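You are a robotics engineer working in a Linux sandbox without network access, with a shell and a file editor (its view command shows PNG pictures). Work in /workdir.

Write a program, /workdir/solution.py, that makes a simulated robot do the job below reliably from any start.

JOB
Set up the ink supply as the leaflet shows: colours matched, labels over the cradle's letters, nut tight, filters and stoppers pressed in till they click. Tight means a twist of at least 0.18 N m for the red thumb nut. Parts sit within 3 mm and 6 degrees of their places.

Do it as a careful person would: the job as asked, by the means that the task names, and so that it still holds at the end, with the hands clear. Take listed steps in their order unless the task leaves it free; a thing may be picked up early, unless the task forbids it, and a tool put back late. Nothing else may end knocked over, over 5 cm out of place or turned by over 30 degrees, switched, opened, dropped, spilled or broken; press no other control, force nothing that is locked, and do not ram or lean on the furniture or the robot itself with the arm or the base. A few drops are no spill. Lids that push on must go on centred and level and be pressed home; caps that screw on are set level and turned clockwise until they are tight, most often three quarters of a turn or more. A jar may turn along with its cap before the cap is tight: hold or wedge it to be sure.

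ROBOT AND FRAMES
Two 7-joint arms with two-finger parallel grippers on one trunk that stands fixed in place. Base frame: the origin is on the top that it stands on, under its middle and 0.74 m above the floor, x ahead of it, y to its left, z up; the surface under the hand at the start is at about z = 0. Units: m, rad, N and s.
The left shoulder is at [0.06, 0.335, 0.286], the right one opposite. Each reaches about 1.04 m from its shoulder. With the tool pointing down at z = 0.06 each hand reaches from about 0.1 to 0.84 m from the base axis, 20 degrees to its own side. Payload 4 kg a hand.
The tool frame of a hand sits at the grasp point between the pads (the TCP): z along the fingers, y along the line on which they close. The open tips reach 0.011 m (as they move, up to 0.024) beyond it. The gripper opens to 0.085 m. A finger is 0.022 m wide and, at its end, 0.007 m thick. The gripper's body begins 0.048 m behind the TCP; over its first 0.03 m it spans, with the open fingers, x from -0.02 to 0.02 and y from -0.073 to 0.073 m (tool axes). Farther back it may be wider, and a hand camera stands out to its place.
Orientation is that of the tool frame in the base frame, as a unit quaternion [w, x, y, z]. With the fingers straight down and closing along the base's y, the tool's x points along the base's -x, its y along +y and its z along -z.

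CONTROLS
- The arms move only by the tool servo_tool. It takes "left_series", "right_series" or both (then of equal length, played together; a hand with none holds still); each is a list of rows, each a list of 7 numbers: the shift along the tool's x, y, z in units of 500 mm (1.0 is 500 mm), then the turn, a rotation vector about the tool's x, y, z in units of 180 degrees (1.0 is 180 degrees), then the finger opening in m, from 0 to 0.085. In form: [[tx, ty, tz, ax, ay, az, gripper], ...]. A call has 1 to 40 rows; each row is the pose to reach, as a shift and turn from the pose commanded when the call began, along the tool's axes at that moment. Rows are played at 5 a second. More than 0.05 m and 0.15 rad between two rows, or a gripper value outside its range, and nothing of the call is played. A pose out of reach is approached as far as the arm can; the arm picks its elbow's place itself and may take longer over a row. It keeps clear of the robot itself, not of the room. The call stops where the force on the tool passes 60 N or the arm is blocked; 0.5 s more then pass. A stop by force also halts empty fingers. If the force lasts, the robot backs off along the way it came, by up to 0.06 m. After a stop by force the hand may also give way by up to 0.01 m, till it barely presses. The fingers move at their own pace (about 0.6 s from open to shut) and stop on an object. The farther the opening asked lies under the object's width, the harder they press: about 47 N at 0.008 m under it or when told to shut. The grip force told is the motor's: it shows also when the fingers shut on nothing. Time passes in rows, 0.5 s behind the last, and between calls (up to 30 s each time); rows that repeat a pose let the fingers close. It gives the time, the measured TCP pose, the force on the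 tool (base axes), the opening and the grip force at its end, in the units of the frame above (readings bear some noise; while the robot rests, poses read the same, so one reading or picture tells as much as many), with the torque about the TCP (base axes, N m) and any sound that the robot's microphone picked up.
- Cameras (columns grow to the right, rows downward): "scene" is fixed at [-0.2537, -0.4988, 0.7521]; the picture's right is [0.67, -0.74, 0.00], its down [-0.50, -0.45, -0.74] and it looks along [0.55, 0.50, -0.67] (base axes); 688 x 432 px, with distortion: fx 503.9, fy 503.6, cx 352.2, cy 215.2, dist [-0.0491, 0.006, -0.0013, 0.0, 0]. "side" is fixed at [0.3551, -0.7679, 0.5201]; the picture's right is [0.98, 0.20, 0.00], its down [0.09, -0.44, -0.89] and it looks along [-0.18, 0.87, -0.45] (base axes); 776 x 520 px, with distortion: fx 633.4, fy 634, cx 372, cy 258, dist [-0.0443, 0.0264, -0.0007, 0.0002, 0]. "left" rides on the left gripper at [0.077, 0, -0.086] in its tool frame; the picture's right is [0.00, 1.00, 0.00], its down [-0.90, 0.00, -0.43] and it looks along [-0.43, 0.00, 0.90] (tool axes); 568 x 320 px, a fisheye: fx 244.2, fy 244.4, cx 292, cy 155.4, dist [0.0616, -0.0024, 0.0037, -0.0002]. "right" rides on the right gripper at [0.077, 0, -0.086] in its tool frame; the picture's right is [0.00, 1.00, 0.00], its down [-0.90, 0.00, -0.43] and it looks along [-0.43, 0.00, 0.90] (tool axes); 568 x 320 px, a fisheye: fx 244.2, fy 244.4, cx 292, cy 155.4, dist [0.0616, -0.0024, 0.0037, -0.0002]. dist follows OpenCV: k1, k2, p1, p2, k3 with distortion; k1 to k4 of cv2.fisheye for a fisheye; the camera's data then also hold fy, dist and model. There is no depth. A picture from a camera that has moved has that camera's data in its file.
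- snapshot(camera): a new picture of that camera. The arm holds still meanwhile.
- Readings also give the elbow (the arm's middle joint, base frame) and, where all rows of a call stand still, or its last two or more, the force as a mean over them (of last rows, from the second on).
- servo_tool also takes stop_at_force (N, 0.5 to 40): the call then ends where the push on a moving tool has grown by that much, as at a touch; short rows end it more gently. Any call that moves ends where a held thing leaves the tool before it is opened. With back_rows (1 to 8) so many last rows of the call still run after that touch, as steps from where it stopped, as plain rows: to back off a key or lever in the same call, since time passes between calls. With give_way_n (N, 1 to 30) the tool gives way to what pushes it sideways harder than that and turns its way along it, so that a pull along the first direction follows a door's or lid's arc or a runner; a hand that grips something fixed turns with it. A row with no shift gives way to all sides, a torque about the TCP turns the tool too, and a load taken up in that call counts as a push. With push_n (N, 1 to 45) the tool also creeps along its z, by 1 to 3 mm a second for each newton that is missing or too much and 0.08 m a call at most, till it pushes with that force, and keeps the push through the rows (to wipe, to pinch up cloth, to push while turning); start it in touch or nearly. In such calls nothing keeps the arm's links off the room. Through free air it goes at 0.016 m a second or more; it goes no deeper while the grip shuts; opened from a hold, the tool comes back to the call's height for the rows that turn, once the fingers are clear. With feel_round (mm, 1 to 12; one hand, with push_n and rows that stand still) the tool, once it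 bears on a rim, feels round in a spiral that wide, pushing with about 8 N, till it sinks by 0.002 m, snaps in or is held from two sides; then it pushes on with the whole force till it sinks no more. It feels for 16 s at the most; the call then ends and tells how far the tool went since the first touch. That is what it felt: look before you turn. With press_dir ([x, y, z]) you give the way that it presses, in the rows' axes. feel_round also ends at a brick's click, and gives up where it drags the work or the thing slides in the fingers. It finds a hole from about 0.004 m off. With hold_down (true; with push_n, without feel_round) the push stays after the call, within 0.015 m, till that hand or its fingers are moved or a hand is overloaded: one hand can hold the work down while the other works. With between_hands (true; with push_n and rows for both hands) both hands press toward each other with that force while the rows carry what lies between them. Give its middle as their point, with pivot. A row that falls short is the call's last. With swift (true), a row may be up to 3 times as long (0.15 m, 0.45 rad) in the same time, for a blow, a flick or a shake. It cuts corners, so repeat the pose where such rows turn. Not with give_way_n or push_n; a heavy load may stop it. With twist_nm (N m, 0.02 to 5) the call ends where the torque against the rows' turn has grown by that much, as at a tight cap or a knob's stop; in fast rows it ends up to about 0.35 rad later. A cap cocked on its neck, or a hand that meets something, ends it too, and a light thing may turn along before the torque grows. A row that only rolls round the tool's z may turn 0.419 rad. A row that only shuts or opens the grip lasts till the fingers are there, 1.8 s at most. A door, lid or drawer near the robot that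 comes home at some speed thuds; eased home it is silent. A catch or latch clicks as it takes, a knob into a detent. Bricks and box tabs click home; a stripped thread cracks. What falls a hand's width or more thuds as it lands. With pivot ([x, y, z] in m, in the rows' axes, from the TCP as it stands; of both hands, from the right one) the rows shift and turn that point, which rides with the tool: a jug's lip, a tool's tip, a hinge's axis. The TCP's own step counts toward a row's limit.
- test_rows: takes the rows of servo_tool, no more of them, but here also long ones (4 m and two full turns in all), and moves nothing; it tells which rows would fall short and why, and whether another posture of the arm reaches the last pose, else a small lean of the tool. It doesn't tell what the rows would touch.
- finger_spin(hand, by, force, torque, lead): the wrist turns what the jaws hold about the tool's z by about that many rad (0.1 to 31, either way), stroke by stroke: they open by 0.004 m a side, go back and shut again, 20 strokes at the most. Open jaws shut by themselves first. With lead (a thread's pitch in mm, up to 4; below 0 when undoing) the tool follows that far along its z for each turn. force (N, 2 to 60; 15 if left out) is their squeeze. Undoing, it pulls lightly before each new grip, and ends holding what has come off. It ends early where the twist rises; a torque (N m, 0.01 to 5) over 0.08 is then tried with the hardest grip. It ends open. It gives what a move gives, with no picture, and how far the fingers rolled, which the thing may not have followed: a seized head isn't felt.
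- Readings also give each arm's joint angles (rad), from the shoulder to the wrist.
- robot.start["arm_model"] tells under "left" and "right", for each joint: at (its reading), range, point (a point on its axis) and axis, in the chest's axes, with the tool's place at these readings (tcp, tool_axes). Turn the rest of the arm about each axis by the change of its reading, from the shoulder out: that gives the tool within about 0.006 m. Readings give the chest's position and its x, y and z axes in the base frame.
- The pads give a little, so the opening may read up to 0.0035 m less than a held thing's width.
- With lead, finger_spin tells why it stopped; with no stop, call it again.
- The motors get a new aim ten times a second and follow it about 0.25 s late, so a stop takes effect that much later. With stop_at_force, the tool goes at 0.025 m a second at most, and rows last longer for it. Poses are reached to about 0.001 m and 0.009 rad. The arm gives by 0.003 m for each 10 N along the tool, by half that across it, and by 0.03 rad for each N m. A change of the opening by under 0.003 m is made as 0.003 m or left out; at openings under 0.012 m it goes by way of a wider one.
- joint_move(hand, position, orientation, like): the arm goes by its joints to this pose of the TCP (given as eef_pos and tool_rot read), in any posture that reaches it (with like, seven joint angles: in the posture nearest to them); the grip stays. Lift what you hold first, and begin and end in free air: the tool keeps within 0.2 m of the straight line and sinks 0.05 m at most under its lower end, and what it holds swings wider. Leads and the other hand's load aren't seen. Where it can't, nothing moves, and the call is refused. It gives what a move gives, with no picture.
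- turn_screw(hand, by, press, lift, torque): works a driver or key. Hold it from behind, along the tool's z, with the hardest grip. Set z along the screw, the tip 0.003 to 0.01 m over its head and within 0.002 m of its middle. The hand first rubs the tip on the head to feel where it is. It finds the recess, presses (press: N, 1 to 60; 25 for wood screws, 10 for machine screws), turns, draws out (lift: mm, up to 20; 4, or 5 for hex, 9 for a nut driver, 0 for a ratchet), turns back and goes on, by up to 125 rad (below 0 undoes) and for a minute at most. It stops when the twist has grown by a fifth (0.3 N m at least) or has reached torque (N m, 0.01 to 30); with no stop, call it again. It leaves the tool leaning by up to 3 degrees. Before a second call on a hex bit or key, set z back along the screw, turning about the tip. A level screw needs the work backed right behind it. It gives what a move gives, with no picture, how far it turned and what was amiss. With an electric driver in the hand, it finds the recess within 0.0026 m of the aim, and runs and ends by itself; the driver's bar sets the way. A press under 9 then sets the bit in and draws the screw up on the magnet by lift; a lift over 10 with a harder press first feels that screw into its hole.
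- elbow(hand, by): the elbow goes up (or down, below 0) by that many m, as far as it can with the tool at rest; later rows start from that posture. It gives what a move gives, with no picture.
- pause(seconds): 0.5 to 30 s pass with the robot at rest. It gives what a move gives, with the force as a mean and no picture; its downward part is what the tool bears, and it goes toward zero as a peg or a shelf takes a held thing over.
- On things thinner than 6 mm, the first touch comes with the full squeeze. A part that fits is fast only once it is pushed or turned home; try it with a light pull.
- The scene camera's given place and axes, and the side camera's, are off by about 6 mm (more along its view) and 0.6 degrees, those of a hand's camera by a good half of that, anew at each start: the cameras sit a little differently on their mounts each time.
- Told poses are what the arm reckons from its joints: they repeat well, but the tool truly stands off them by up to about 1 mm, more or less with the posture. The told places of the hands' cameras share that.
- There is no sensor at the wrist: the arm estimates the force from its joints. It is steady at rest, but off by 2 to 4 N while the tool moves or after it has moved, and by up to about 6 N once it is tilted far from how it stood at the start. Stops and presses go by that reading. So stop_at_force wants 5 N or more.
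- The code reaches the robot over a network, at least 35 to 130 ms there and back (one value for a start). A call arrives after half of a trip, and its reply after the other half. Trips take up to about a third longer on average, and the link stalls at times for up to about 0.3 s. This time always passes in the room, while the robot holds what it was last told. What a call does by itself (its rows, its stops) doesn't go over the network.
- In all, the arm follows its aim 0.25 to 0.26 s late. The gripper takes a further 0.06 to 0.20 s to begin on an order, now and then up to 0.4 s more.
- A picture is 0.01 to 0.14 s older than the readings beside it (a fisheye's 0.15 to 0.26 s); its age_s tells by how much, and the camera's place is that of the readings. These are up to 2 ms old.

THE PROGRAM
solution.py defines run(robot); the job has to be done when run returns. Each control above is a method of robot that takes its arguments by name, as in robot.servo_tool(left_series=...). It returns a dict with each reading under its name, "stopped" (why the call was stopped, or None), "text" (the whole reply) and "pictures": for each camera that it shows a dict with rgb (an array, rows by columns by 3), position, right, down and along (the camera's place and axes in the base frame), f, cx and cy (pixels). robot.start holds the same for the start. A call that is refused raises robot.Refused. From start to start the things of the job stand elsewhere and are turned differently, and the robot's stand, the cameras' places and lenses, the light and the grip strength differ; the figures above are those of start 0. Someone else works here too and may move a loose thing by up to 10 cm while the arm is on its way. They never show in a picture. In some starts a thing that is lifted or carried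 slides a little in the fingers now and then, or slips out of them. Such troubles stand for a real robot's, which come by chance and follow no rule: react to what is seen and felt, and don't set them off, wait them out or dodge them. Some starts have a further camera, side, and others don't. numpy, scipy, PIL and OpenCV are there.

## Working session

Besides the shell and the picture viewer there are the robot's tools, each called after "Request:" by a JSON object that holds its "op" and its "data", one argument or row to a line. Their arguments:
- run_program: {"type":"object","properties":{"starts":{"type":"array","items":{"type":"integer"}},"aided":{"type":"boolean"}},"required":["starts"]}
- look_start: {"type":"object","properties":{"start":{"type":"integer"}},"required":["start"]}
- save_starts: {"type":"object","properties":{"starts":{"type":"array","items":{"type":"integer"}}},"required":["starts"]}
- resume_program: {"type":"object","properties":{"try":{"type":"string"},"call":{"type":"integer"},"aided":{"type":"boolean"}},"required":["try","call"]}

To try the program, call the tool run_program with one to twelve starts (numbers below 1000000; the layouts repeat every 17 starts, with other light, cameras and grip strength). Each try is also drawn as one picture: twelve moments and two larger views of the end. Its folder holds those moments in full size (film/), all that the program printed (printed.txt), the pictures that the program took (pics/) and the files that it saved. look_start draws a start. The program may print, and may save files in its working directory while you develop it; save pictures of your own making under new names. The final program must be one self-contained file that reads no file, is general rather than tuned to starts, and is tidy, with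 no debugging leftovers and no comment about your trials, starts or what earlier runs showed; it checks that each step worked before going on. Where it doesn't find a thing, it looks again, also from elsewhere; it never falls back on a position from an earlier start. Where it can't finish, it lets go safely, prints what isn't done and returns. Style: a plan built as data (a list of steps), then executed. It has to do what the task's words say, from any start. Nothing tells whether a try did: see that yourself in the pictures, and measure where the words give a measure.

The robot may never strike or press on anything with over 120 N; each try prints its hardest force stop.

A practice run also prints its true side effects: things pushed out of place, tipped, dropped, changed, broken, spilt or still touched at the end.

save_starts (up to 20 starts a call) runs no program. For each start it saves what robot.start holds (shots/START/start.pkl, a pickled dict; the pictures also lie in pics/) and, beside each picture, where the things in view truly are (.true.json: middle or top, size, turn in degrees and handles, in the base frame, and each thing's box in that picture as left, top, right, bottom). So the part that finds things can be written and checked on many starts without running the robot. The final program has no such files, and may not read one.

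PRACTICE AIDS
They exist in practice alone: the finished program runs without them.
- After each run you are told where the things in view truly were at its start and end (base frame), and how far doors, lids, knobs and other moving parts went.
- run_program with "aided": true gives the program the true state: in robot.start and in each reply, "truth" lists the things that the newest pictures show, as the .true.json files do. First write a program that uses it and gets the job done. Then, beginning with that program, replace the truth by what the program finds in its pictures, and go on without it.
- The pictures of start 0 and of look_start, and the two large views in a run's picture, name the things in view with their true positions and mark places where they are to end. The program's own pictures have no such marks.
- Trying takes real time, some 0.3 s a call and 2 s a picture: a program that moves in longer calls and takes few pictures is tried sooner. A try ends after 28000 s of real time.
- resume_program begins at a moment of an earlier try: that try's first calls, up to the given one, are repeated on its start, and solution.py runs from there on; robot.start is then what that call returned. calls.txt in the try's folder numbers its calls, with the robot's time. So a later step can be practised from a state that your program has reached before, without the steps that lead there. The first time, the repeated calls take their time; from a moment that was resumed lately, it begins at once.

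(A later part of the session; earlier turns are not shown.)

```bash
cd /workdir && ls && wc -l src/*.py dev/*.py && cat src/a_head.py src/b_shapes.py
```

```text
dev
pics
runs
shots
solution.py
src
start0
tmp
truth_all.txt
   249 src/a_head.py
   103 src/b_shapes.py
   335 src/c_vision.py
   169 src/d_arm.py
   171 src/e_bench.py
   215 src/f_pilot.py
   216 src/g_grips.py
   267 src/h_finder.py
   145 src/i_fitter.py
    92 dev/base0.py
     4 dev/build.py
    27 dev/cam.py
    10 dev/dbg.py
    21 dev/ds.py
    30 dev/exp1.py
    31 dev/exp2.py
    30 dev/exp3.py
    14 dev/exp4.py
    17 dev/exp5.py
     7 dev/exp6.py
    26 dev/exp7.py
    17 dev/exp8.py
    47 dev/expbase.py
    44 dev/fake.py
    14 dev/load.py
    24 dev/m1.py
    63 dev/m2.py
    43 dev/m3.py
    17 dev/m4.py
    21 dev/m5.py
    14 dev/m6.py
    15 dev/m7.py
    70 dev/measure.py
    11 dev/mont.py
    15 dev/rv.py
    17 dev/t1.py
    16 dev/t10.py
    11 dev/t11.py
    10 dev/t12.py
    20 dev/t13.py
     9 dev/t14.py
    13 dev/t15.py
     7 dev/t16.py
    14 dev/t17.py
     8 dev/t18.py
     8 dev/t19.py
    12 dev/t2.py
    27 dev/t20.py
    16 dev/t21.py
    14 dev/t22.py
     8 dev/t3.py
     3 dev/t4.py
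    10 dev/t5.py
    38 dev/t6.py
     7 dev/t7.py
     5 dev/t8.py
     3 dev/t9.py
    31 dev/trace.py
  2901 total
"""Set up the ink supply: tanks, clamp bar, thumb nut, air filters, stoppers."""
import itertools
from contextlib import suppress
from dataclasses import dataclass, replace
from functools import cached_property, lru_cache

import cv2
import numpy as np
from scipy.linalg import block_diag
from scipy.spatial import ConvexHull
from scipy.spatial.transform import Rotation

MM = 0.001
DEG = np.pi / 180
X, Y, Z = np.eye(3)
HANDS = ("left", "right")


class Trouble(Exception):
    """A move or a look did not go as meant; the step may be tried again."""


# ---------------------------------------------------------------- geometry

def unit(v):
    v = np.asarray(v, float)
    return v / np.maximum(np.linalg.norm(v, axis=-1, keepdims=True), 1e-12)


def turn(rotvec):
    return Rotation.from_rotvec(rotvec).as_matrix()


def rotvec(R):
    return Rotation.from_matrix(R).as_rotvec()


def angle(a, b):
    return float(np.arccos(np.clip(unit(a) @ unit(b), -1, 1)))


def swing(a, b):
    """The shortest turn that takes direction a to direction b."""
    axis = np.cross(a, b)
    if np.linalg.norm(axis) < 1e-9:
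        axis = np.cross(a, X if abs(a[0]) < 0.9 else Y)
    return turn(unit(axis) * angle(a, b))


class Pose:
    """A rigid frame: axes R, origin p.  `a @ b` chains frames, `a(points)` maps points."""

    def __init__(self, R=None, p=(0, 0, 0)):
        self.R = np.eye(3) if R is None else np.array(R, float)
        self.p = np.array(p, float)

    def __matmul__(self, other):
        return Pose(self.R @ other.R, self(other.p))

    def __call__(self, points):
        return np.asarray(points) @ self.R.T + self.p

    def inv(self):
        return Pose(self.R.T, -self.R.T @ self.p)

    def shifted(self, by):
        return Pose(self.R, self.p + by)

    def turned(self, by):
        """Turned about its own origin by a rotation vector of the parent frame."""
        return Pose(turn(by) @ self.R, self.p)

    def gap(self, other):
        return np.linalg.norm(other.p - self.p), np.linalg.norm(rotvec(self.R.T @ other.R))

    @property
    def yaw(self):
        return np.arctan2(self.R[1, 0], self.R[0, 0])


def upright(p, yaw=0.0):
    return Pose(turn(Z * yaw), p)


def spins(count):
    return [upright((0, 0, 0), 2 * np.pi * k / count) for k in range(count)]


class Solids:
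    """Boxes and cylinders (round about their own z), for sight lines and clearances."""

    def __init__(self, R=(), c=(), half=(), round_=()):
        self.R = np.reshape(R, (-1, 3, 3))
        self.c = np.reshape(c, (-1, 3))
        self.half = np.reshape(half, (-1, 3))
        self.round = np.array(round_, bool)

    def __add__(self, other):
        return Solids(np.r_[self.R, other.R], np.r_[self.c, other.c],
                      np.r_[self.half, other.half], np.r_[self.round, other.round])

    def placed(self, pose):
        return Solids(pose.R @ self.R, pose(self.c), self.half, self.round)

    def grown(self, by):
        return Solids(self.R, self.c, self.half + by, self.round)

    def __getitem__(self, keep):
        return Solids(self.R[keep], self.c[keep], self.half[keep], self.round[keep])

    def near(self, point, radius):
        beyond = np.maximum(np.abs(self._local(point)[..., 0]) - self.half.T, 0)
        return self[np.linalg.norm(beyond, axis=0) < radius]

    def _local(self, points):
        """The points in each solid's own frame, indexed by axis, solid and point."""
        axes = self.R.transpose(2, 0, 1)
        return axes @ np.reshape(points, (-1, 3)).T - (axes * self.c).sum(2, keepdims=True)

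    def distance(self, points):
        """Signed distance of each point from the nearest solid."""
        q = np.abs(self._local(points))
        q[0, self.round] = np.sqrt(q[0, self.round] ** 2 + q[1, self.round] ** 2)
        q[1, self.round] = 0
        q -= self.half.T[..., None]
        inside = np.minimum(q.max(0), 0)
        return (np.sqrt((np.maximum(q, 0, out=q) ** 2).sum(0)) + inside).min(0, initial=1)

    def hide(self, eye, points):
        """Which points lie behind a solid, seen from the eye."""
        o, half = self._local(eye), self.half.T[..., None]
        d = self._local(points) - o + 1e-12
        a, b = (-half - o) / d, (half - o) / d
        enter, leave = np.minimum(a, b).max(0), np.maximum(a, b).min(0)
        dd, od = (d[:2] ** 2).sum(0), (o[:2] * d[:2]).sum(0)
        disc = od ** 2 - dd * ((o[:2] ** 2).sum(0) - half[0] ** 2)
        root, ring = np.sqrt(np.maximum(disc, 0)), self.round[:, None]
        enter = np.where(ring, np.maximum(enter, (-od - root) / dd), enter)
        leave = np.where(ring, np.minimum(leave, (-od + root) / dd), leave)
        return ((enter < leave) & (enter < 1) & (leave > 0)).any(0)

    def skins(self, step, faces=True):
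        """For each solid, points spread over its faces, or else only along its edges."""
        out = []
        for R, c, half, ring in zip(self.R, self.c, self.half, self.round):
            counts = np.maximum(np.ceil(2 * half / step).astype(int) + 1, [5 * ring, 5 * ring, 0])
            g = np.stack(np.meshgrid(*[np.linspace(-1, 1, n) for n in counts]), -1).reshape(-1, 3)
            g = g[(np.abs(g) > 0.999).sum(1) >= (1 if faces else 2)]
            if ring:
                g[:, :2] = unit(g[:, :2]) * np.abs(g[:, :2]).max(1, keepdims=True)
            out.append((g * half) @ R.T + c)
        return out

    def skin(self, step, faces=True):
        return np.concatenate(self.skins(step, faces))


def box(xs, ys, zs):
    """A box between the given limits, in millimetres."""
    lim = np.array([xs, ys, zs], float) * MM
    return Solids(np.eye(3), lim.mean(1), np.ptp(lim, axis=1) / 2, [False])


def cylinder(x, y, radius, zs):
    solid = box((x - radius, x + radius), (y - radius, y + radius), zs)
    return Solids(solid.R, solid.c, solid.half, [True])


def beam(a, b, width, depth, round_=False):
    """A bar from a to b, `width` across along x as far as it can be; in millimetres."""
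    a, b = np.array(a, float), np.array(b, float)
    half = np.array([width, depth, np.linalg.norm(b - a)]) / 2
    return Solids(swing(Z, b - a), (a + b) / 2 * MM, half * MM, [round_])


class Shape:
    """A part's solids and the edges that a camera sees on it (built in millimetres)."""

    def __init__(self, step):
        self.step = step
        self.solids = Solids()
        self.points, self.tangents, self.bulges = np.zeros((3, 0, 3))
        self.flanks, self.rounding = [], 0.0

    @cached_property
    def core(self):
        """The solids, shrunk so that all edges lie outside them."""
        return self.solids.grown(-(0.05 + 0.3 * self.rounding) * MM)

    def _add(self, points, tangents, bulge=0.0):
        """A rounded edge is given by the middle of its rounding, and the `bulge` from there to its crest."""
        self.points = np.r_[self.points, points * MM]
        self.tangents = np.r_[self.tangents, np.broadcast_to(unit(tangents), points.shape)]
        self.bulges = np.r_[self.bulges, np.broadcast_to(bulge * MM, points.shape)]

    def line(self, a, b, bulge=0.0):
        a, b = np.array(a, float), np.array(b, float)
        n = int(np.clip(np.linalg.norm(b - a) / self.step, 1, 40))
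        self._add(a + (np.arange(n)[:, None] + 0.75) / (n + 0.5) * (b - a), b - a, bulge)

    def loop(self, corners):
        for a, b in zip(corners, corners[1:] + corners[:1]):
            self.line(a, b)

    def rectangle(self, xs, ys, z):
        self.loop([(xs[i], ys[j], z) for i, j in ((0, 0), (1, 0), (1, 1), (0, 1))])

    def ring(self, x, y, radius, z):
        n = max(16, int(2 * np.pi * radius / self.step))
        t = np.arange(n) * 2 * np.pi / n
        self._add(np.c_[x + radius * np.cos(t), y + radius * np.sin(t), 0 * t + z],
                  np.c_[-np.sin(t), np.cos(t), 0 * t])

    def block(self, xs, ys, zs, foot=True, rounding=0.0):
        self.solids, self.rounding = self.solids + box(xs, ys, zs), max(self.rounding, rounding)
        middle, half = np.mean([xs, ys, zs], 1), np.ptp([xs, ys, zs], axis=1) / 2 - rounding
        for way in np.array(list(itertools.product((-1, 0, 1), repeat=3))):
            if np.abs(way).sum() == 2 and (foot or way[2] >= 0):
                self.line(middle + half * (way - (way == 0)), middle + half * (way + (way == 0)), rounding * unit(way))

    def lathe(self, profile, x=0.0, y=0.0, rims=None):
        """A turned piece from (radius, z) pairs; `rims` picks those that show as rings."""
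        for (r0, z0), (r1, z1) in zip(profile, profile[1:]):
            self.solids += cylinder(x, y, min(r0, r1), (z0, z1))
            n = max(1, int((z1 - z0) / self.step))
            for t in (np.arange(n) + 0.75) / (n + 0.5):
                self.flanks.append([x, y, z0 + t * (z1 - z0), r0 + t * (r1 - r0), (r1 - r0) / (z1 - z0)])
        for k in range(len(profile)) if rims is None else rims:
            self.ring(x, y, *profile[k])

    def edges(self, eye):
        """Points and tangents of all edges, with the outlines of turned pieces from this eye."""
        across = unit(np.cross(eye - self.points, self.tangents))
        radius, share = np.linalg.norm(self.bulges, axis=1, keepdims=True), (across * self.bulges).sum(1, keepdims=True)
        outline = np.abs(share) > 0.7 * radius
        points, tangents = [self.points + np.where(outline, np.sign(share) * radius * across, self.bulges)], [self.tangents]
        if self.flanks:
            f = np.array(self.flanks)
            centre, radius, slope = f[:, :3] * MM, f[:, 3] * MM, f[:, 4]
            d = eye - centre
            cosine = (radius + slope * d[:, 2]) / np.maximum(np.hypot(d[:, 0], d[:, 1]), 1e-9)
            ok = np.abs(cosine) < 0.9
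            for side in (-1, 1):
                t = np.arctan2(d[ok, 1], d[ok, 0]) + side * np.arccos(cosine[ok])
                out = np.c_[np.cos(t), np.sin(t), 0 * t]
                points.append(centre[ok] + radius[ok, None] * out)
                tangents.append(unit(Z + slope[ok, None] * out))
        return np.concatenate(points), np.concatenate(tangents)


# ---------------------------------------------------------------- the kit and the hand (mm)

SLOT_X = {"cyan": -72.3, "magenta": -34.15, "yellow": 34.15, "black": 72.3}
SLOT_FLOOR, CRADLE_TOP, POST_TOP = 12, 44.5, 117
TANK_HEIGHT, PORT_HEIGHT, PORT_Y = 84, 12, 15.7
BOARD_TOP = 9 * MM


def board_shape():
    """The kit board with its rack and the rests for the bar; x runs away from the robot."""
    s = Shape(8)
    s.block((-140, 140), (-310, 310), (0, 9), foot=False)
    s.block((-108, -12), (-296, -130), (9, 19), foot=False)
    for y in (-276, -234, -192, -150):
        s.ring(-30, y, 2.9, 19)
        s.ring(-90, y, 4.3, 19)
    for y in (-246, -174):
        s.solids += box((94, 126), (y - 4, y + 4), (9, 18))
    return s


def cradle_shape():
    """Origin under the middle; the letters face -y."""
    s = Shape(3)
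    s.block((-105, 105), (-45, 45), (0, 10), foot=False)
    s.block((-98.5, 98.5), (-31.15, 31.15), (10, CRADLE_TOP), foot=False)
    for x in SLOT_X.values():
        s.rectangle((x - 15.7, x + 15.7), (-24.7, 24.7), CRADLE_TOP)
    s.lathe([(6, CRADLE_TOP), (6, 93)], rims=[1])
    s.lathe([(2.9, 93), (2.9, POST_TOP)], rims=[])
    return s


def tank_shape():
    """Origin in the middle of the body; the label and the wide port are at -y."""
    s, top = Shape(2.5), TANK_HEIGHT / 2
    s.block((-15, 15), (-24, 24), (-top, top), rounding=1.1)
    for y, outer, bore in ((-PORT_Y, 6.7, 4.75), (PORT_Y, 5.3, 3.3)):
        s.lathe([(outer, top), (outer, top + PORT_HEIGHT)], y=y, rims=[1])
        s.ring(0, y, bore, top + PORT_HEIGHT)
    s.loop([(x, -24, z) for x, z in ((-12.3, -4.5), (12.3, -4.5), (12.3, 37.5), (-12.3, 37.5))])
    return s


def bar_shape():
    s = Shape(4)
    s.block((-90, 90), (-7, 7), (-5, 5))
    for z in (-5, 5):
        s.ring(0, 0, 3.5, z)
    return s


def nut_shape():
    s = Shape(2)
    s.lathe([(13.6, -8), (13.6, 7.5)], rims=[0])
    s.solids += cylinder(0, 0, 13, (-8, 8))
    for z, radius in itertools.product((-8, 8), (3, 12.9)):
        s.ring(0, 0, radius, z)
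    return s


def filter_shape():
    """Origin in the body; the longer, chamfered spigot at -z goes into the tank."""
    s = Shape(1)
    s.lathe([(8, -5), (8, 5)])
    s.lathe([(2.75, 5), (2.75, 11.15)], rims=[1])
    s.lathe([(1.5, -12), (2.75, -10.7), (2.75, -5)], rims=[0])
    return s


def stopper_shape():
    """Origin in the head; the plug is at -z."""
    s = Shape(1)
    s.lathe([(7.1, -6), (7.1, 5.3), (6.4, 6)], rims=[0, 2])
    s.lathe([(2.8, -13), (4, -11.2), (4, -6)], rims=[0])
    return s


def tip_reach(opening):
    """How far the finger tips stand out beyond the TCP (m)."""
    return np.sqrt(0.0564 ** 2 - (opening / 2 - 0.006) ** 2) - 0.032


def finger_solids(opening):
    """The pads with their backing, and the links that carry them, in the tool frame."""
    y, tip = opening / MM / 2, tip_reach(opening) / MM
    knuckle = (0, 66, -66 - 0.62 * y)
    pad = box((-11, 11), (y, y + 7), (tip - 38, tip)) + box((-8, 8), (y + 7, y + 13), (tip - 44, tip - 7))
    links = (box((-14, 14), (y + 2, y + 31), (tip - 58, tip - 42))
             + beam((0, y + 25, tip - 50), knuckle, 28, 14) + beam((0, 30, -88), knuckle, 18, 14)
             + beam((0, y + 7, tip - 44), (0, 13, -82), 39, 12))
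    mirror = upright((0, 0, 0), np.pi)
    return pad + pad.placed(mirror), links + links.placed(mirror)


PALM = box((-16, 16), (-38, 38), (-106, -49))
WRIST = (cylinder(0, 0, 39, (-200, -104)) + cylinder(0, 0, 47, (-350, -200))
         + box((-57, -30), (-14, 14), (-123, -84)) + box((30, 82), (-48, 48), (-168, -138))
         + beam((80, 0, -88), (93, 0, -116), 28, 28) + beam((35, 0, -125), (78, 0, -107), 10, 10))
CAMERA_MOUNT = Pose(Rotation.from_matrix([[0, -0.9031, -0.4294], [1, 0, 0], [0, -0.4294, 0.9031]]).as_matrix(),
                    (0.0768, 0, -0.0858))
```

```bash
cd /workdir && cat src/c_vision.py
```

```text
# ---------------------------------------------------------------- seeing

class Lens:
    """What is learnt about one hand camera: how it sits on its mount, and its colour cast."""

    def __init__(self):
        self.error = np.zeros(6)
        self.gains = None

    @property
    def correction(self):
        return Pose(turn(self.error[3:]), self.error[:3])


class View:
    """One picture of a hand camera."""

    def __init__(self, picture, lens, opening):
        self.lens, self.opening = lens, opening
        self.rgb = np.asarray(picture["rgb"], np.uint8)
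        axes = np.array([picture["right"], picture["down"], picture["along"]]).T
        self.told = Pose(Rotation.from_matrix(axes).as_matrix(), picture["position"])
        self.tool = self.told @ CAMERA_MOUNT.inv()
        self.focal = np.array([picture["f"], picture["fy"]])
        self.centre = np.array([picture["cx"], picture["cy"]])
        self.bend = np.r_[np.asarray(picture["dist"])[3::-1], 1]
        pads, links = finger_solids(opening)
        self.fingers = (pads.grown(0.8 * MM) + (links + PALM).grown(2.5 * MM)).placed(self.tool)
        self.smooth = cv2.GaussianBlur(self.rgb.astype(np.float32), (0, 0), 0.7)
        rough = np.linalg.norm(self.smooth[:, 1:] - self.smooth[:, :-1], axis=2)
        self.grain = float(np.median(rough[:, 100:-100]))
        lit = cv2.blur(self.smooth.max(2), (5, 5)) > 12
        rows, columns = np.indices(lit.shape)
        radius = np.hypot(columns - self.centre[0], rows - self.centre[1])
        self.inside = radius < np.percentile(radius[lit], 99.9) - 8

    @property
    def camera(self):
        return self.told @ self.lens.correction

    def project(self, points):
        c = self.camera.inv()(points)
        r = np.hypot(c[..., 0], c[..., 1]) + 1e-12
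        theta = np.minimum(np.arctan2(r, c[..., 2]), 1.6)
        scale = theta * np.polyval(self.bend, theta ** 2) / r
        return c[..., :2] * scale[..., None] * self.focal + self.centre

    def slopes(self, points, normals):
        """Pixels that each point moves along its normal for a metre along each base axis."""
        uv = self.project(points)
        return np.stack([((self.project(points + 1e-5 * a) - uv) * normals).sum(-1) / 1e-5 for a in (X, Y, Z)], -1)

    def ray(self, uv):
        xy = (np.asarray(uv) - self.centre) / self.focal
        theta = bent = np.linalg.norm(xy) + 1e-12
        for _ in range(8):
            theta = bent / np.polyval(self.bend, theta ** 2)
        return self.camera.R @ np.r_[xy / bent * np.sin(theta), np.cos(theta)]

    def on_level(self, uv, z):
        ray, eye = self.ray(uv), self.camera.p
        return eye + ray * (z - eye[2]) / min(ray[2], -1e-3)

    def pixel_size(self, point):
        return np.linalg.norm(point - self.camera.p) / self.focal[0]

    def sample(self, image, uv):
        uv = np.asarray(uv, np.float32).reshape(-1, np.shape(uv)[-2], 2)
        return cv2.remap(image.astype(np.float32, copy=False), uv[..., 0], uv[..., 1], cv2.INTER_LINEAR)

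    def sees(self, points, screens=None):
        uv = self.project(points)
        size = np.array(self.inside.shape[::-1])
        pixel = np.clip(uv, 0, size - 1).astype(int)
        framed = ((uv > 4) & (uv < size - 5)).all(-1) & self.inside[pixel[:, 1], pixel[:, 0]]
        solids = self.fingers if screens is None else self.fingers + screens
        return framed & ~solids.hide(self.camera.p, points)

    def shadow(self, solids):
        """The pixels that the solids cover."""
        mask = np.zeros(self.inside.shape, np.uint8)
        for points in solids.skins(0.04, faces=False):
            if (self.camera.inv()(points)[:, 2] > 0).any():
                cv2.fillConvexPoly(mask, cv2.convexHull(np.round(self.project(points)).astype(np.int32)), 1)
        return mask > 0

    @cached_property
    def clear(self):
        return self.inside & ~self.shadow(self.fingers)

    @cached_property
    def balanced(self):
        """Colours with the cast taken out, judged by the grey things that fill most of a wide view."""
        if self.lens.gains is None:
            pixels = self.smooth[self.clear]
            pixels = pixels[pixels.mean(1) > np.median(pixels.mean(1))]
            cast = np.median(pixels / pixels.mean(1, keepdims=True), axis=0)
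            self.lens.gains = (1 / cast).astype(np.float32)
        return self.smooth * self.lens.gains

    @lru_cache(64)
    def likeness(self, colour, size=0.0):
        """For each pixel, from 0 to 1, how much it looks like a thing of this colour and at most this size."""
        hue, vivid, bright = cv2.split(cv2.cvtColor(self.balanced, cv2.COLOR_RGB2HSV))
        if colour in HUES:
            middle, spread, low, high = HUES[colour]
            like = (np.abs((hue - middle + 180) % 360 - 180) < spread) & (vivid > low) & (vivid <= high) & (bright > 28)
            return like.astype(np.float32)
        kernel = np.ones((int(size * self.focal[0] / max(self.told.p[2] - 0.02, 0.08)) | 1,) * 2, np.uint8)
        lighter = cv2.morphologyEx(np.log(self.balanced[..., 2] + 8), cv2.MORPH_TOPHAT, kernel)
        white = np.clip((lighter - 0.15) / 0.3, 0, 1) * np.clip((0.32 - vivid) / 0.12, 0, 1)
        if colour == "white":
            return white
        darker = cv2.morphologyEx(np.log(bright + 8), cv2.MORPH_BLACKHAT, kernel)
        black = np.clip((darker - 0.2 - 0.7 * vivid) / 0.3, 0, 1) * np.clip((0.47 - vivid) / 0.12, 0, 1)
        return np.maximum(black, 0.3 * white)       # black shines

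    def plan_view(self, image, z, xs, ys, veil=False):
        """The image laid flat on the level z, rows along x and columns along y; and where that is valid."""
        grid = np.stack(np.meshgrid(xs, ys, [z], indexing="ij"), -1)[:, :, 0]
        uv = self.project(grid)
        return self.sample(image, uv), self.sample(self.clear & ~np.asarray(veil), uv) > 0.99


# hue and its spread in degrees, least and most saturation
HUES = {"cyan": (197, 16, 0.42, 1), "magenta": (329, 17, 0.33, 1), "yellow": (52, 10, 0.55, 1),
        "red": (2, 12, 0.48, 1), "brown": (27, 16, 0.2, 0.62)}


def find_edges(view, shape, pose, screens, reach):
    """For each visible edge point of the shape, the nearest colour step across it in the picture."""
    eye = pose.inv()(view.camera.p)
    points, tangents = shape.edges(eye)
    own = shape.core.hide(eye, points + unit(eye - points) * 0.3 * MM)
    keep = ~own & view.sees(pose(points), screens)
    points, tangents = pose(points[keep]), tangents[keep] @ pose.R.T
    if not len(points):
        return points, np.zeros((0, 2)), np.zeros(0), np.zeros(0)
    uv = view.project(points)
    along = unit(view.project(points + 1e-4 * tangents) - uv)
    normals = along[:, ::-1] * [-1, 1]
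    steps = np.arange(-reach - 1, reach + 1.01, 0.5)
    line = uv[:, None] + steps[:, None] * normals[:, None]
    profile = sum(view.sample(view.smooth, line + k * along[:, None]) for k in (-0.9, 0, 0.9)) / 3
    rise, steps = np.linalg.norm(profile[:, 2:] - profile[:, :-2], axis=2), steps[1:-1]
    left, here, right = rise[:, :-2], rise[:, 1:-1], rise[:, 2:]
    merit = np.sqrt(here) * np.exp(-(steps[1:-1] / reach) ** 2) * ((here >= left) & (here >= right))
    best = np.arange(len(uv)), merit.argmax(1)
    bend = np.minimum(left[best] - 2 * here[best] + right[best], -1e-6)
    offsets = steps[1:-1][best[1]] + np.clip(0.25 * (left[best] - right[best]) / bend, -0.5, 0.5)
    strength = np.clip((here[best] - 1.5 * view.grain - 0.5) / (8 + 2 * view.grain), 0, 1) * (merit[best] > 0)
    return points, normals, offsets, strength


@dataclass
class Fit:
    pose: Pose
    support: float      # share of the visible edges that the pictures bear out
    count: int          # how many edge points were visible


def freedom(shift, tilt, axes=np.eye(3)):
    """How firmly a fit is tied to its first guess: leeway in mm and degrees along the given axes."""
    leeway = np.r_[np.broadcast_to(shift, 3) * MM, np.broadcast_to(tilt, 3) * DEG]
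    frame = np.kron(np.eye(2), axes)
    return frame @ np.diag(leeway ** -2.0) @ frame.T


def robust_step(rows, offsets, strength, scale, stiffness, drift):
    """Least squares with outliers played down, and a spring back to the first guess."""
    step = np.zeros(rows.shape[1])
    for width in (2 * scale, scale, scale, scale):
        weight = strength / (1 + ((offsets - rows @ step) / width) ** 2) ** 2 / 0.6 ** 2
        weighted = rows.T * weight
        step = np.linalg.solve(weighted @ rows + stiffness, weighted @ offsets - stiffness @ drift)
    return step


def refine(shape, guess, views, stiffness, screens=None, reaches=(5, 3.5, 2.5, 2, 2), start=None):
    """Move the shape until its edges lie on the edges in the pictures, which may make it seem a little large or small."""
    pose, stiffness = start or guess, block_diag(stiffness, (0.06 * MM) ** -2)
    for reach in reaches:
        rows, offsets, strengths = [], [], []
        for view in views:
            points, normals, offset, strength = find_edges(view, shape, pose, screens, reach)
            slope = view.slopes(points, normals)
            rows.append(np.c_[slope, np.cross(points - pose.p, slope), (unit(points - pose.p) * slope).sum(1)])
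            offsets.append(offset)
            strengths.append(strength)
        rows, offsets, strengths = map(np.concatenate, (rows, offsets, strengths))
        drift = np.r_[pose.p - guess.p, rotvec(pose.R @ guess.R.T), 0]
        step = robust_step(rows, offsets, strengths, 0.35 * reach, stiffness, drift)
        pose = pose.shifted(step[:3]).turned(step[3:6])
    borne_out = np.sqrt(strengths) * np.exp(-((offsets - rows @ step) / 0.8) ** 2)
    return Fit(pose, float(borne_out.sum() / (len(offsets) + 5)), len(offsets))


def calibrate(lens, views, things):
    """Find how the camera sits on its mount from views of things that stand still on the table.

    `things` lists (shape, pose, screens); the improved poses are returned.  The unknowns are the
    mount's error, each thing's shift and turn, and the arm's own small error in each view."""
    stiffness = block_diag(freedom(3, 0.4), *[freedom((30, 30, 0.3), (0.03, 0.03, 5))] * len(things),
                           *[freedom(0.5, 0.07)] * len(views))
    state = np.r_[lens.error, np.zeros(len(stiffness) - 6)].reshape(-1, 6)
    for reach in (8, 6, 4, 3, 8, 6, 4, 3, 5, 3, 2, 2):
        rows, offsets, strengths = [], [], []
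        for (k, (shape, pose, screens)), (v, view) in itertools.product(enumerate(things, 1), enumerate(views, 1)):
            lens.error = state[0] + state[-v]
            pose = pose.shifted(state[k, :3]).turned(state[k, 3:])
            points, normals, offset, strength = find_edges(view, shape, pose, screens, reach)
            slope = view.slopes(points, normals)
            row = np.zeros((len(points), *state.shape))
            row[:, 0] = row[:, -v] = -np.c_[slope @ view.told.R, np.cross(points - view.camera.p, slope) @ view.told.R]
            row[:, k] = np.c_[slope, np.cross(points - pose.p, slope)]
            rows.append(row.reshape(len(points), state.size))
            offsets.append(offset)
            strengths.append(strength)
        step = robust_step(*map(np.concatenate, (rows, offsets, strengths)), 0.35 * reach, stiffness, state.ravel())
        state = state + step.reshape(-1, 6)
    lens.error = state[0]
    return [pose.shifted(s[:3]).turned(s[3:]) for (_, pose, _), s in zip(things, state[1:])]


def in_front(view, screens, point):
    """The pixels that are hidden by what stands nearer to the camera than the point."""
    eye = view.camera.p
    return view.shadow(screens.near(eye, np.linalg.norm(point - eye)).grown(1.5 * MM)) | ~view.clear


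def silhouettes(shape, attitudes, point, slack, floors, evidence):
    """Poses near the point and on one of the floors, best first, whose silhouettes cover the most evidence.

    `evidence` pairs each view with an image that is above zero on the thing and below zero beside it."""
    skins = [skin[ConvexHull(skin).vertices] for skin in shape.solids.skins(1, faces=False)]
    points, cuts = np.concatenate(skins), np.cumsum([len(skin) for skin in skins])[:-1]
    radius = np.linalg.norm(points, axis=1).max()
    step, turned = min(radius / 10, 0.003), points @ attitudes.transpose(0, 2, 1)
    across = np.arange(-slack, slack, step)
    shifts = np.stack(np.meshgrid(across, across, floors), -1).reshape(-1, 3)
    origins = np.c_[np.tile(point[:2], (len(turned), 1)), -turned[..., 2].min(1)]
    scores = np.zeros((len(turned), len(shifts)), np.float32)
    for view, image in evidence:
        size, centre = view.pixel_size(point), view.project(point)
        zoom = min(1.0, 22 * size / radius)
        half, leeway = int(1.3 * radius / size * zoom) + 1, int((1.5 * slack + 0.5 * radius) / size * zoom) + 1
        window = np.c_[zoom * np.eye(2), half + leeway - zoom * centre]
        patch = cv2.warpAffine(cv2.GaussianBlur(image, (0, 0), 0.4 / zoom), window, (2 * (half + leeway) + 1,) * 2)
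        moved = view.project(shifts + point - shifts.mean(0)) - centre
        for score, corners, origin in zip(scores, turned, origins + shifts.mean(0)):
            middle, stencil = view.project(origin), np.zeros((2 * half + 1,) * 2, np.uint8)
            outline = np.round(16 * ((view.project(corners + origin) - middle) * zoom + half)).astype(np.int32)
            for piece in np.split(outline, cuts):
                cv2.fillConvexPoly(stencil, cv2.convexHull(piece), 1, shift=4)
            match = cv2.matchTemplate(patch, stencil.astype(np.float32), cv2.TM_CCORR) * (size / zoom) ** 2
            score += view.sample(match, ((moved + middle - centre) * zoom + leeway).reshape(len(across), -1, 2)).ravel()
    return [Pose(attitudes[k], origins[k] + shifts[scores[k].argmax()]) for k in np.argsort(-scores.max(1))]


def coverage(shape, pose, evidence):
    """How well the silhouette parts the thing's colour from its surroundings: 1 at best, 0 by chance."""
    inner, outer = [], []
    for view, image in evidence:
        covered, ringed = (view.shadow(shape.solids.grown(by).placed(pose)) for by in (-0.3 * MM, 3.5 * MM))
        inner.append(image[covered & (image != 0)])
        outer.append(image[ringed & ~covered & (image != 0)])
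    inner, outer = np.concatenate(inner), np.concatenate(outer)
    return float(inner.mean() - outer.mean()) if len(inner) > 10 and len(outer) > 10 else 0.0


def find_board(views):
    """The kit board: a brown oblong of known size with no brown round it."""
    cell = 0.005
    xs, ys = np.arange(-0.1, 0.9, cell), np.arange(-1.1, 1.1, cell)
    flat = [view.plan_view(view.likeness("brown"), BOARD_TOP, xs, ys) for view in views]
    seen = sum(valid.astype(np.float32) for _, valid in flat)
    brown = (sum(image * valid for image, valid in flat) / np.maximum(seen, 1) - 0.35) * (seen > 0)
    inner, outer = (cv2.boxFilter(brown.astype(np.float32), -1, (int(0.62 / cell) + k, int(0.28 / cell) + k),
                                  normalize=False) for k in (0, 16))
    merit = 3 * inner - 2 * outer
    i, j = np.unravel_index(merit.argmax(), merit.shape)
    fit = refine(BOARD, upright((xs[i], ys[j], 0)), views, freedom((20, 20, 0.1), (0.02, 0.02, 3)),
                 reaches=(8, 6, 4, 3, 2, 2))
    return fit if inner[i, j] > 0.15 * 0.62 * 0.28 / cell ** 2 and fit.support > 0.2 else None


def cradle_guesses(views, board):
    """Poses at which the empty cradle's top, light with four dark slots, matches the views."""
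    cell = 0.002
    xs, ys = board.p[0] + np.arange(-0.32, 0.32, cell), board.p[1] + np.arange(-0.45, 0.45, cell)
    flat = [view.plan_view(np.log(view.balanced.min(2) + 10), BOARD_TOP + CRADLE_TOP * MM, xs, ys) for view in views]
    grid = np.stack(np.meshgrid(*[np.arange(-54, 55) * cell / MM] * 2, indexing="ij"), -1)
    found = []
    for yaw in np.arange(0, 180, 4) * DEG:
        x, y = np.abs(np.moveaxis(grid @ turn(Z * yaw)[:2, :2], -1, 0))
        slots = (y < 24.7) & (np.minimum(np.abs(x - SLOT_X["yellow"]), np.abs(x - SLOT_X["black"])) < 15.7)
        top = (x < 98.5) & (y < 31.15) & ~slots
        rim = (x < 104) & (y < 36) & ~top & ~slots
        pattern = (top / top.sum() - 0.7 * slots / slots.sum() - 0.3 * rim / rim.sum()).astype(np.float32)
        merit = np.max([cv2.filter2D(image, -1, pattern)
                        - 5 * cv2.filter2D((~valid).astype(np.float32), -1, np.abs(pattern))
                        for image, valid in flat], 0)
        i, j = np.unravel_index(merit.argmax(), merit.shape)
        found.append((merit[i, j], upright((xs[i], ys[j], BOARD_TOP), yaw)))
    return [pose for _, pose in sorted(found, key=lambda item: -item[0])[:5]]


def letter_votes(cradle, views):
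    """How much of the cradle's cyan, magenta and yellow squares shows where this pose has them."""
    votes = 0.0
    for view, colour in itertools.product(views, ("cyan", "magenta", "yellow")):
        square = [(SLOT_X[colour] + x, -31.3, z) for x in (-11, -6, 0, 6, 11) for z in (19, 24, 30, 36, 40)]
        points = cradle(np.array(square) * MM)
        facing = -unit(view.camera.p - points[12]) @ cradle.R[:, 1] > 0.15
        votes += facing * (view.sample(view.likeness(colour), view.project(points))[0] * view.sees(points)).mean()
    return votes


def label_votes(tank, views, screens):
    """Above zero where the pictures show the label on the side where this pose has it, or none on the other."""
    votes = 0.0
    for view, side in itertools.product(views, (-1, 1)):
        label, plain = (tank(np.array([(x, 24.1 * side, z) for x in (-9.5, 9.5) for z in zs]) * MM)
                        for zs in ((0, 8, 16, 24, 32), (-9, -12, -15)))
        facing = side * unit(view.camera.p - label[2]) @ tank.R[:, 1]
        seen = [view.sample(view.balanced, view.project(p))[0].min(1)[view.sees(p, screens)] for p in (label, plain)]
        if facing > 0.1 and min(map(len, seen)) >= 3:
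            paler = np.log((np.median(seen[0]) + 8) / (np.median(seen[1]) + 8))
            votes -= side * min(3 * facing, 1) * np.clip((paler - 0.4) / 0.3, -1, 1)
    return votes


BOARD, CRADLE = board_shape(), cradle_shape()
```

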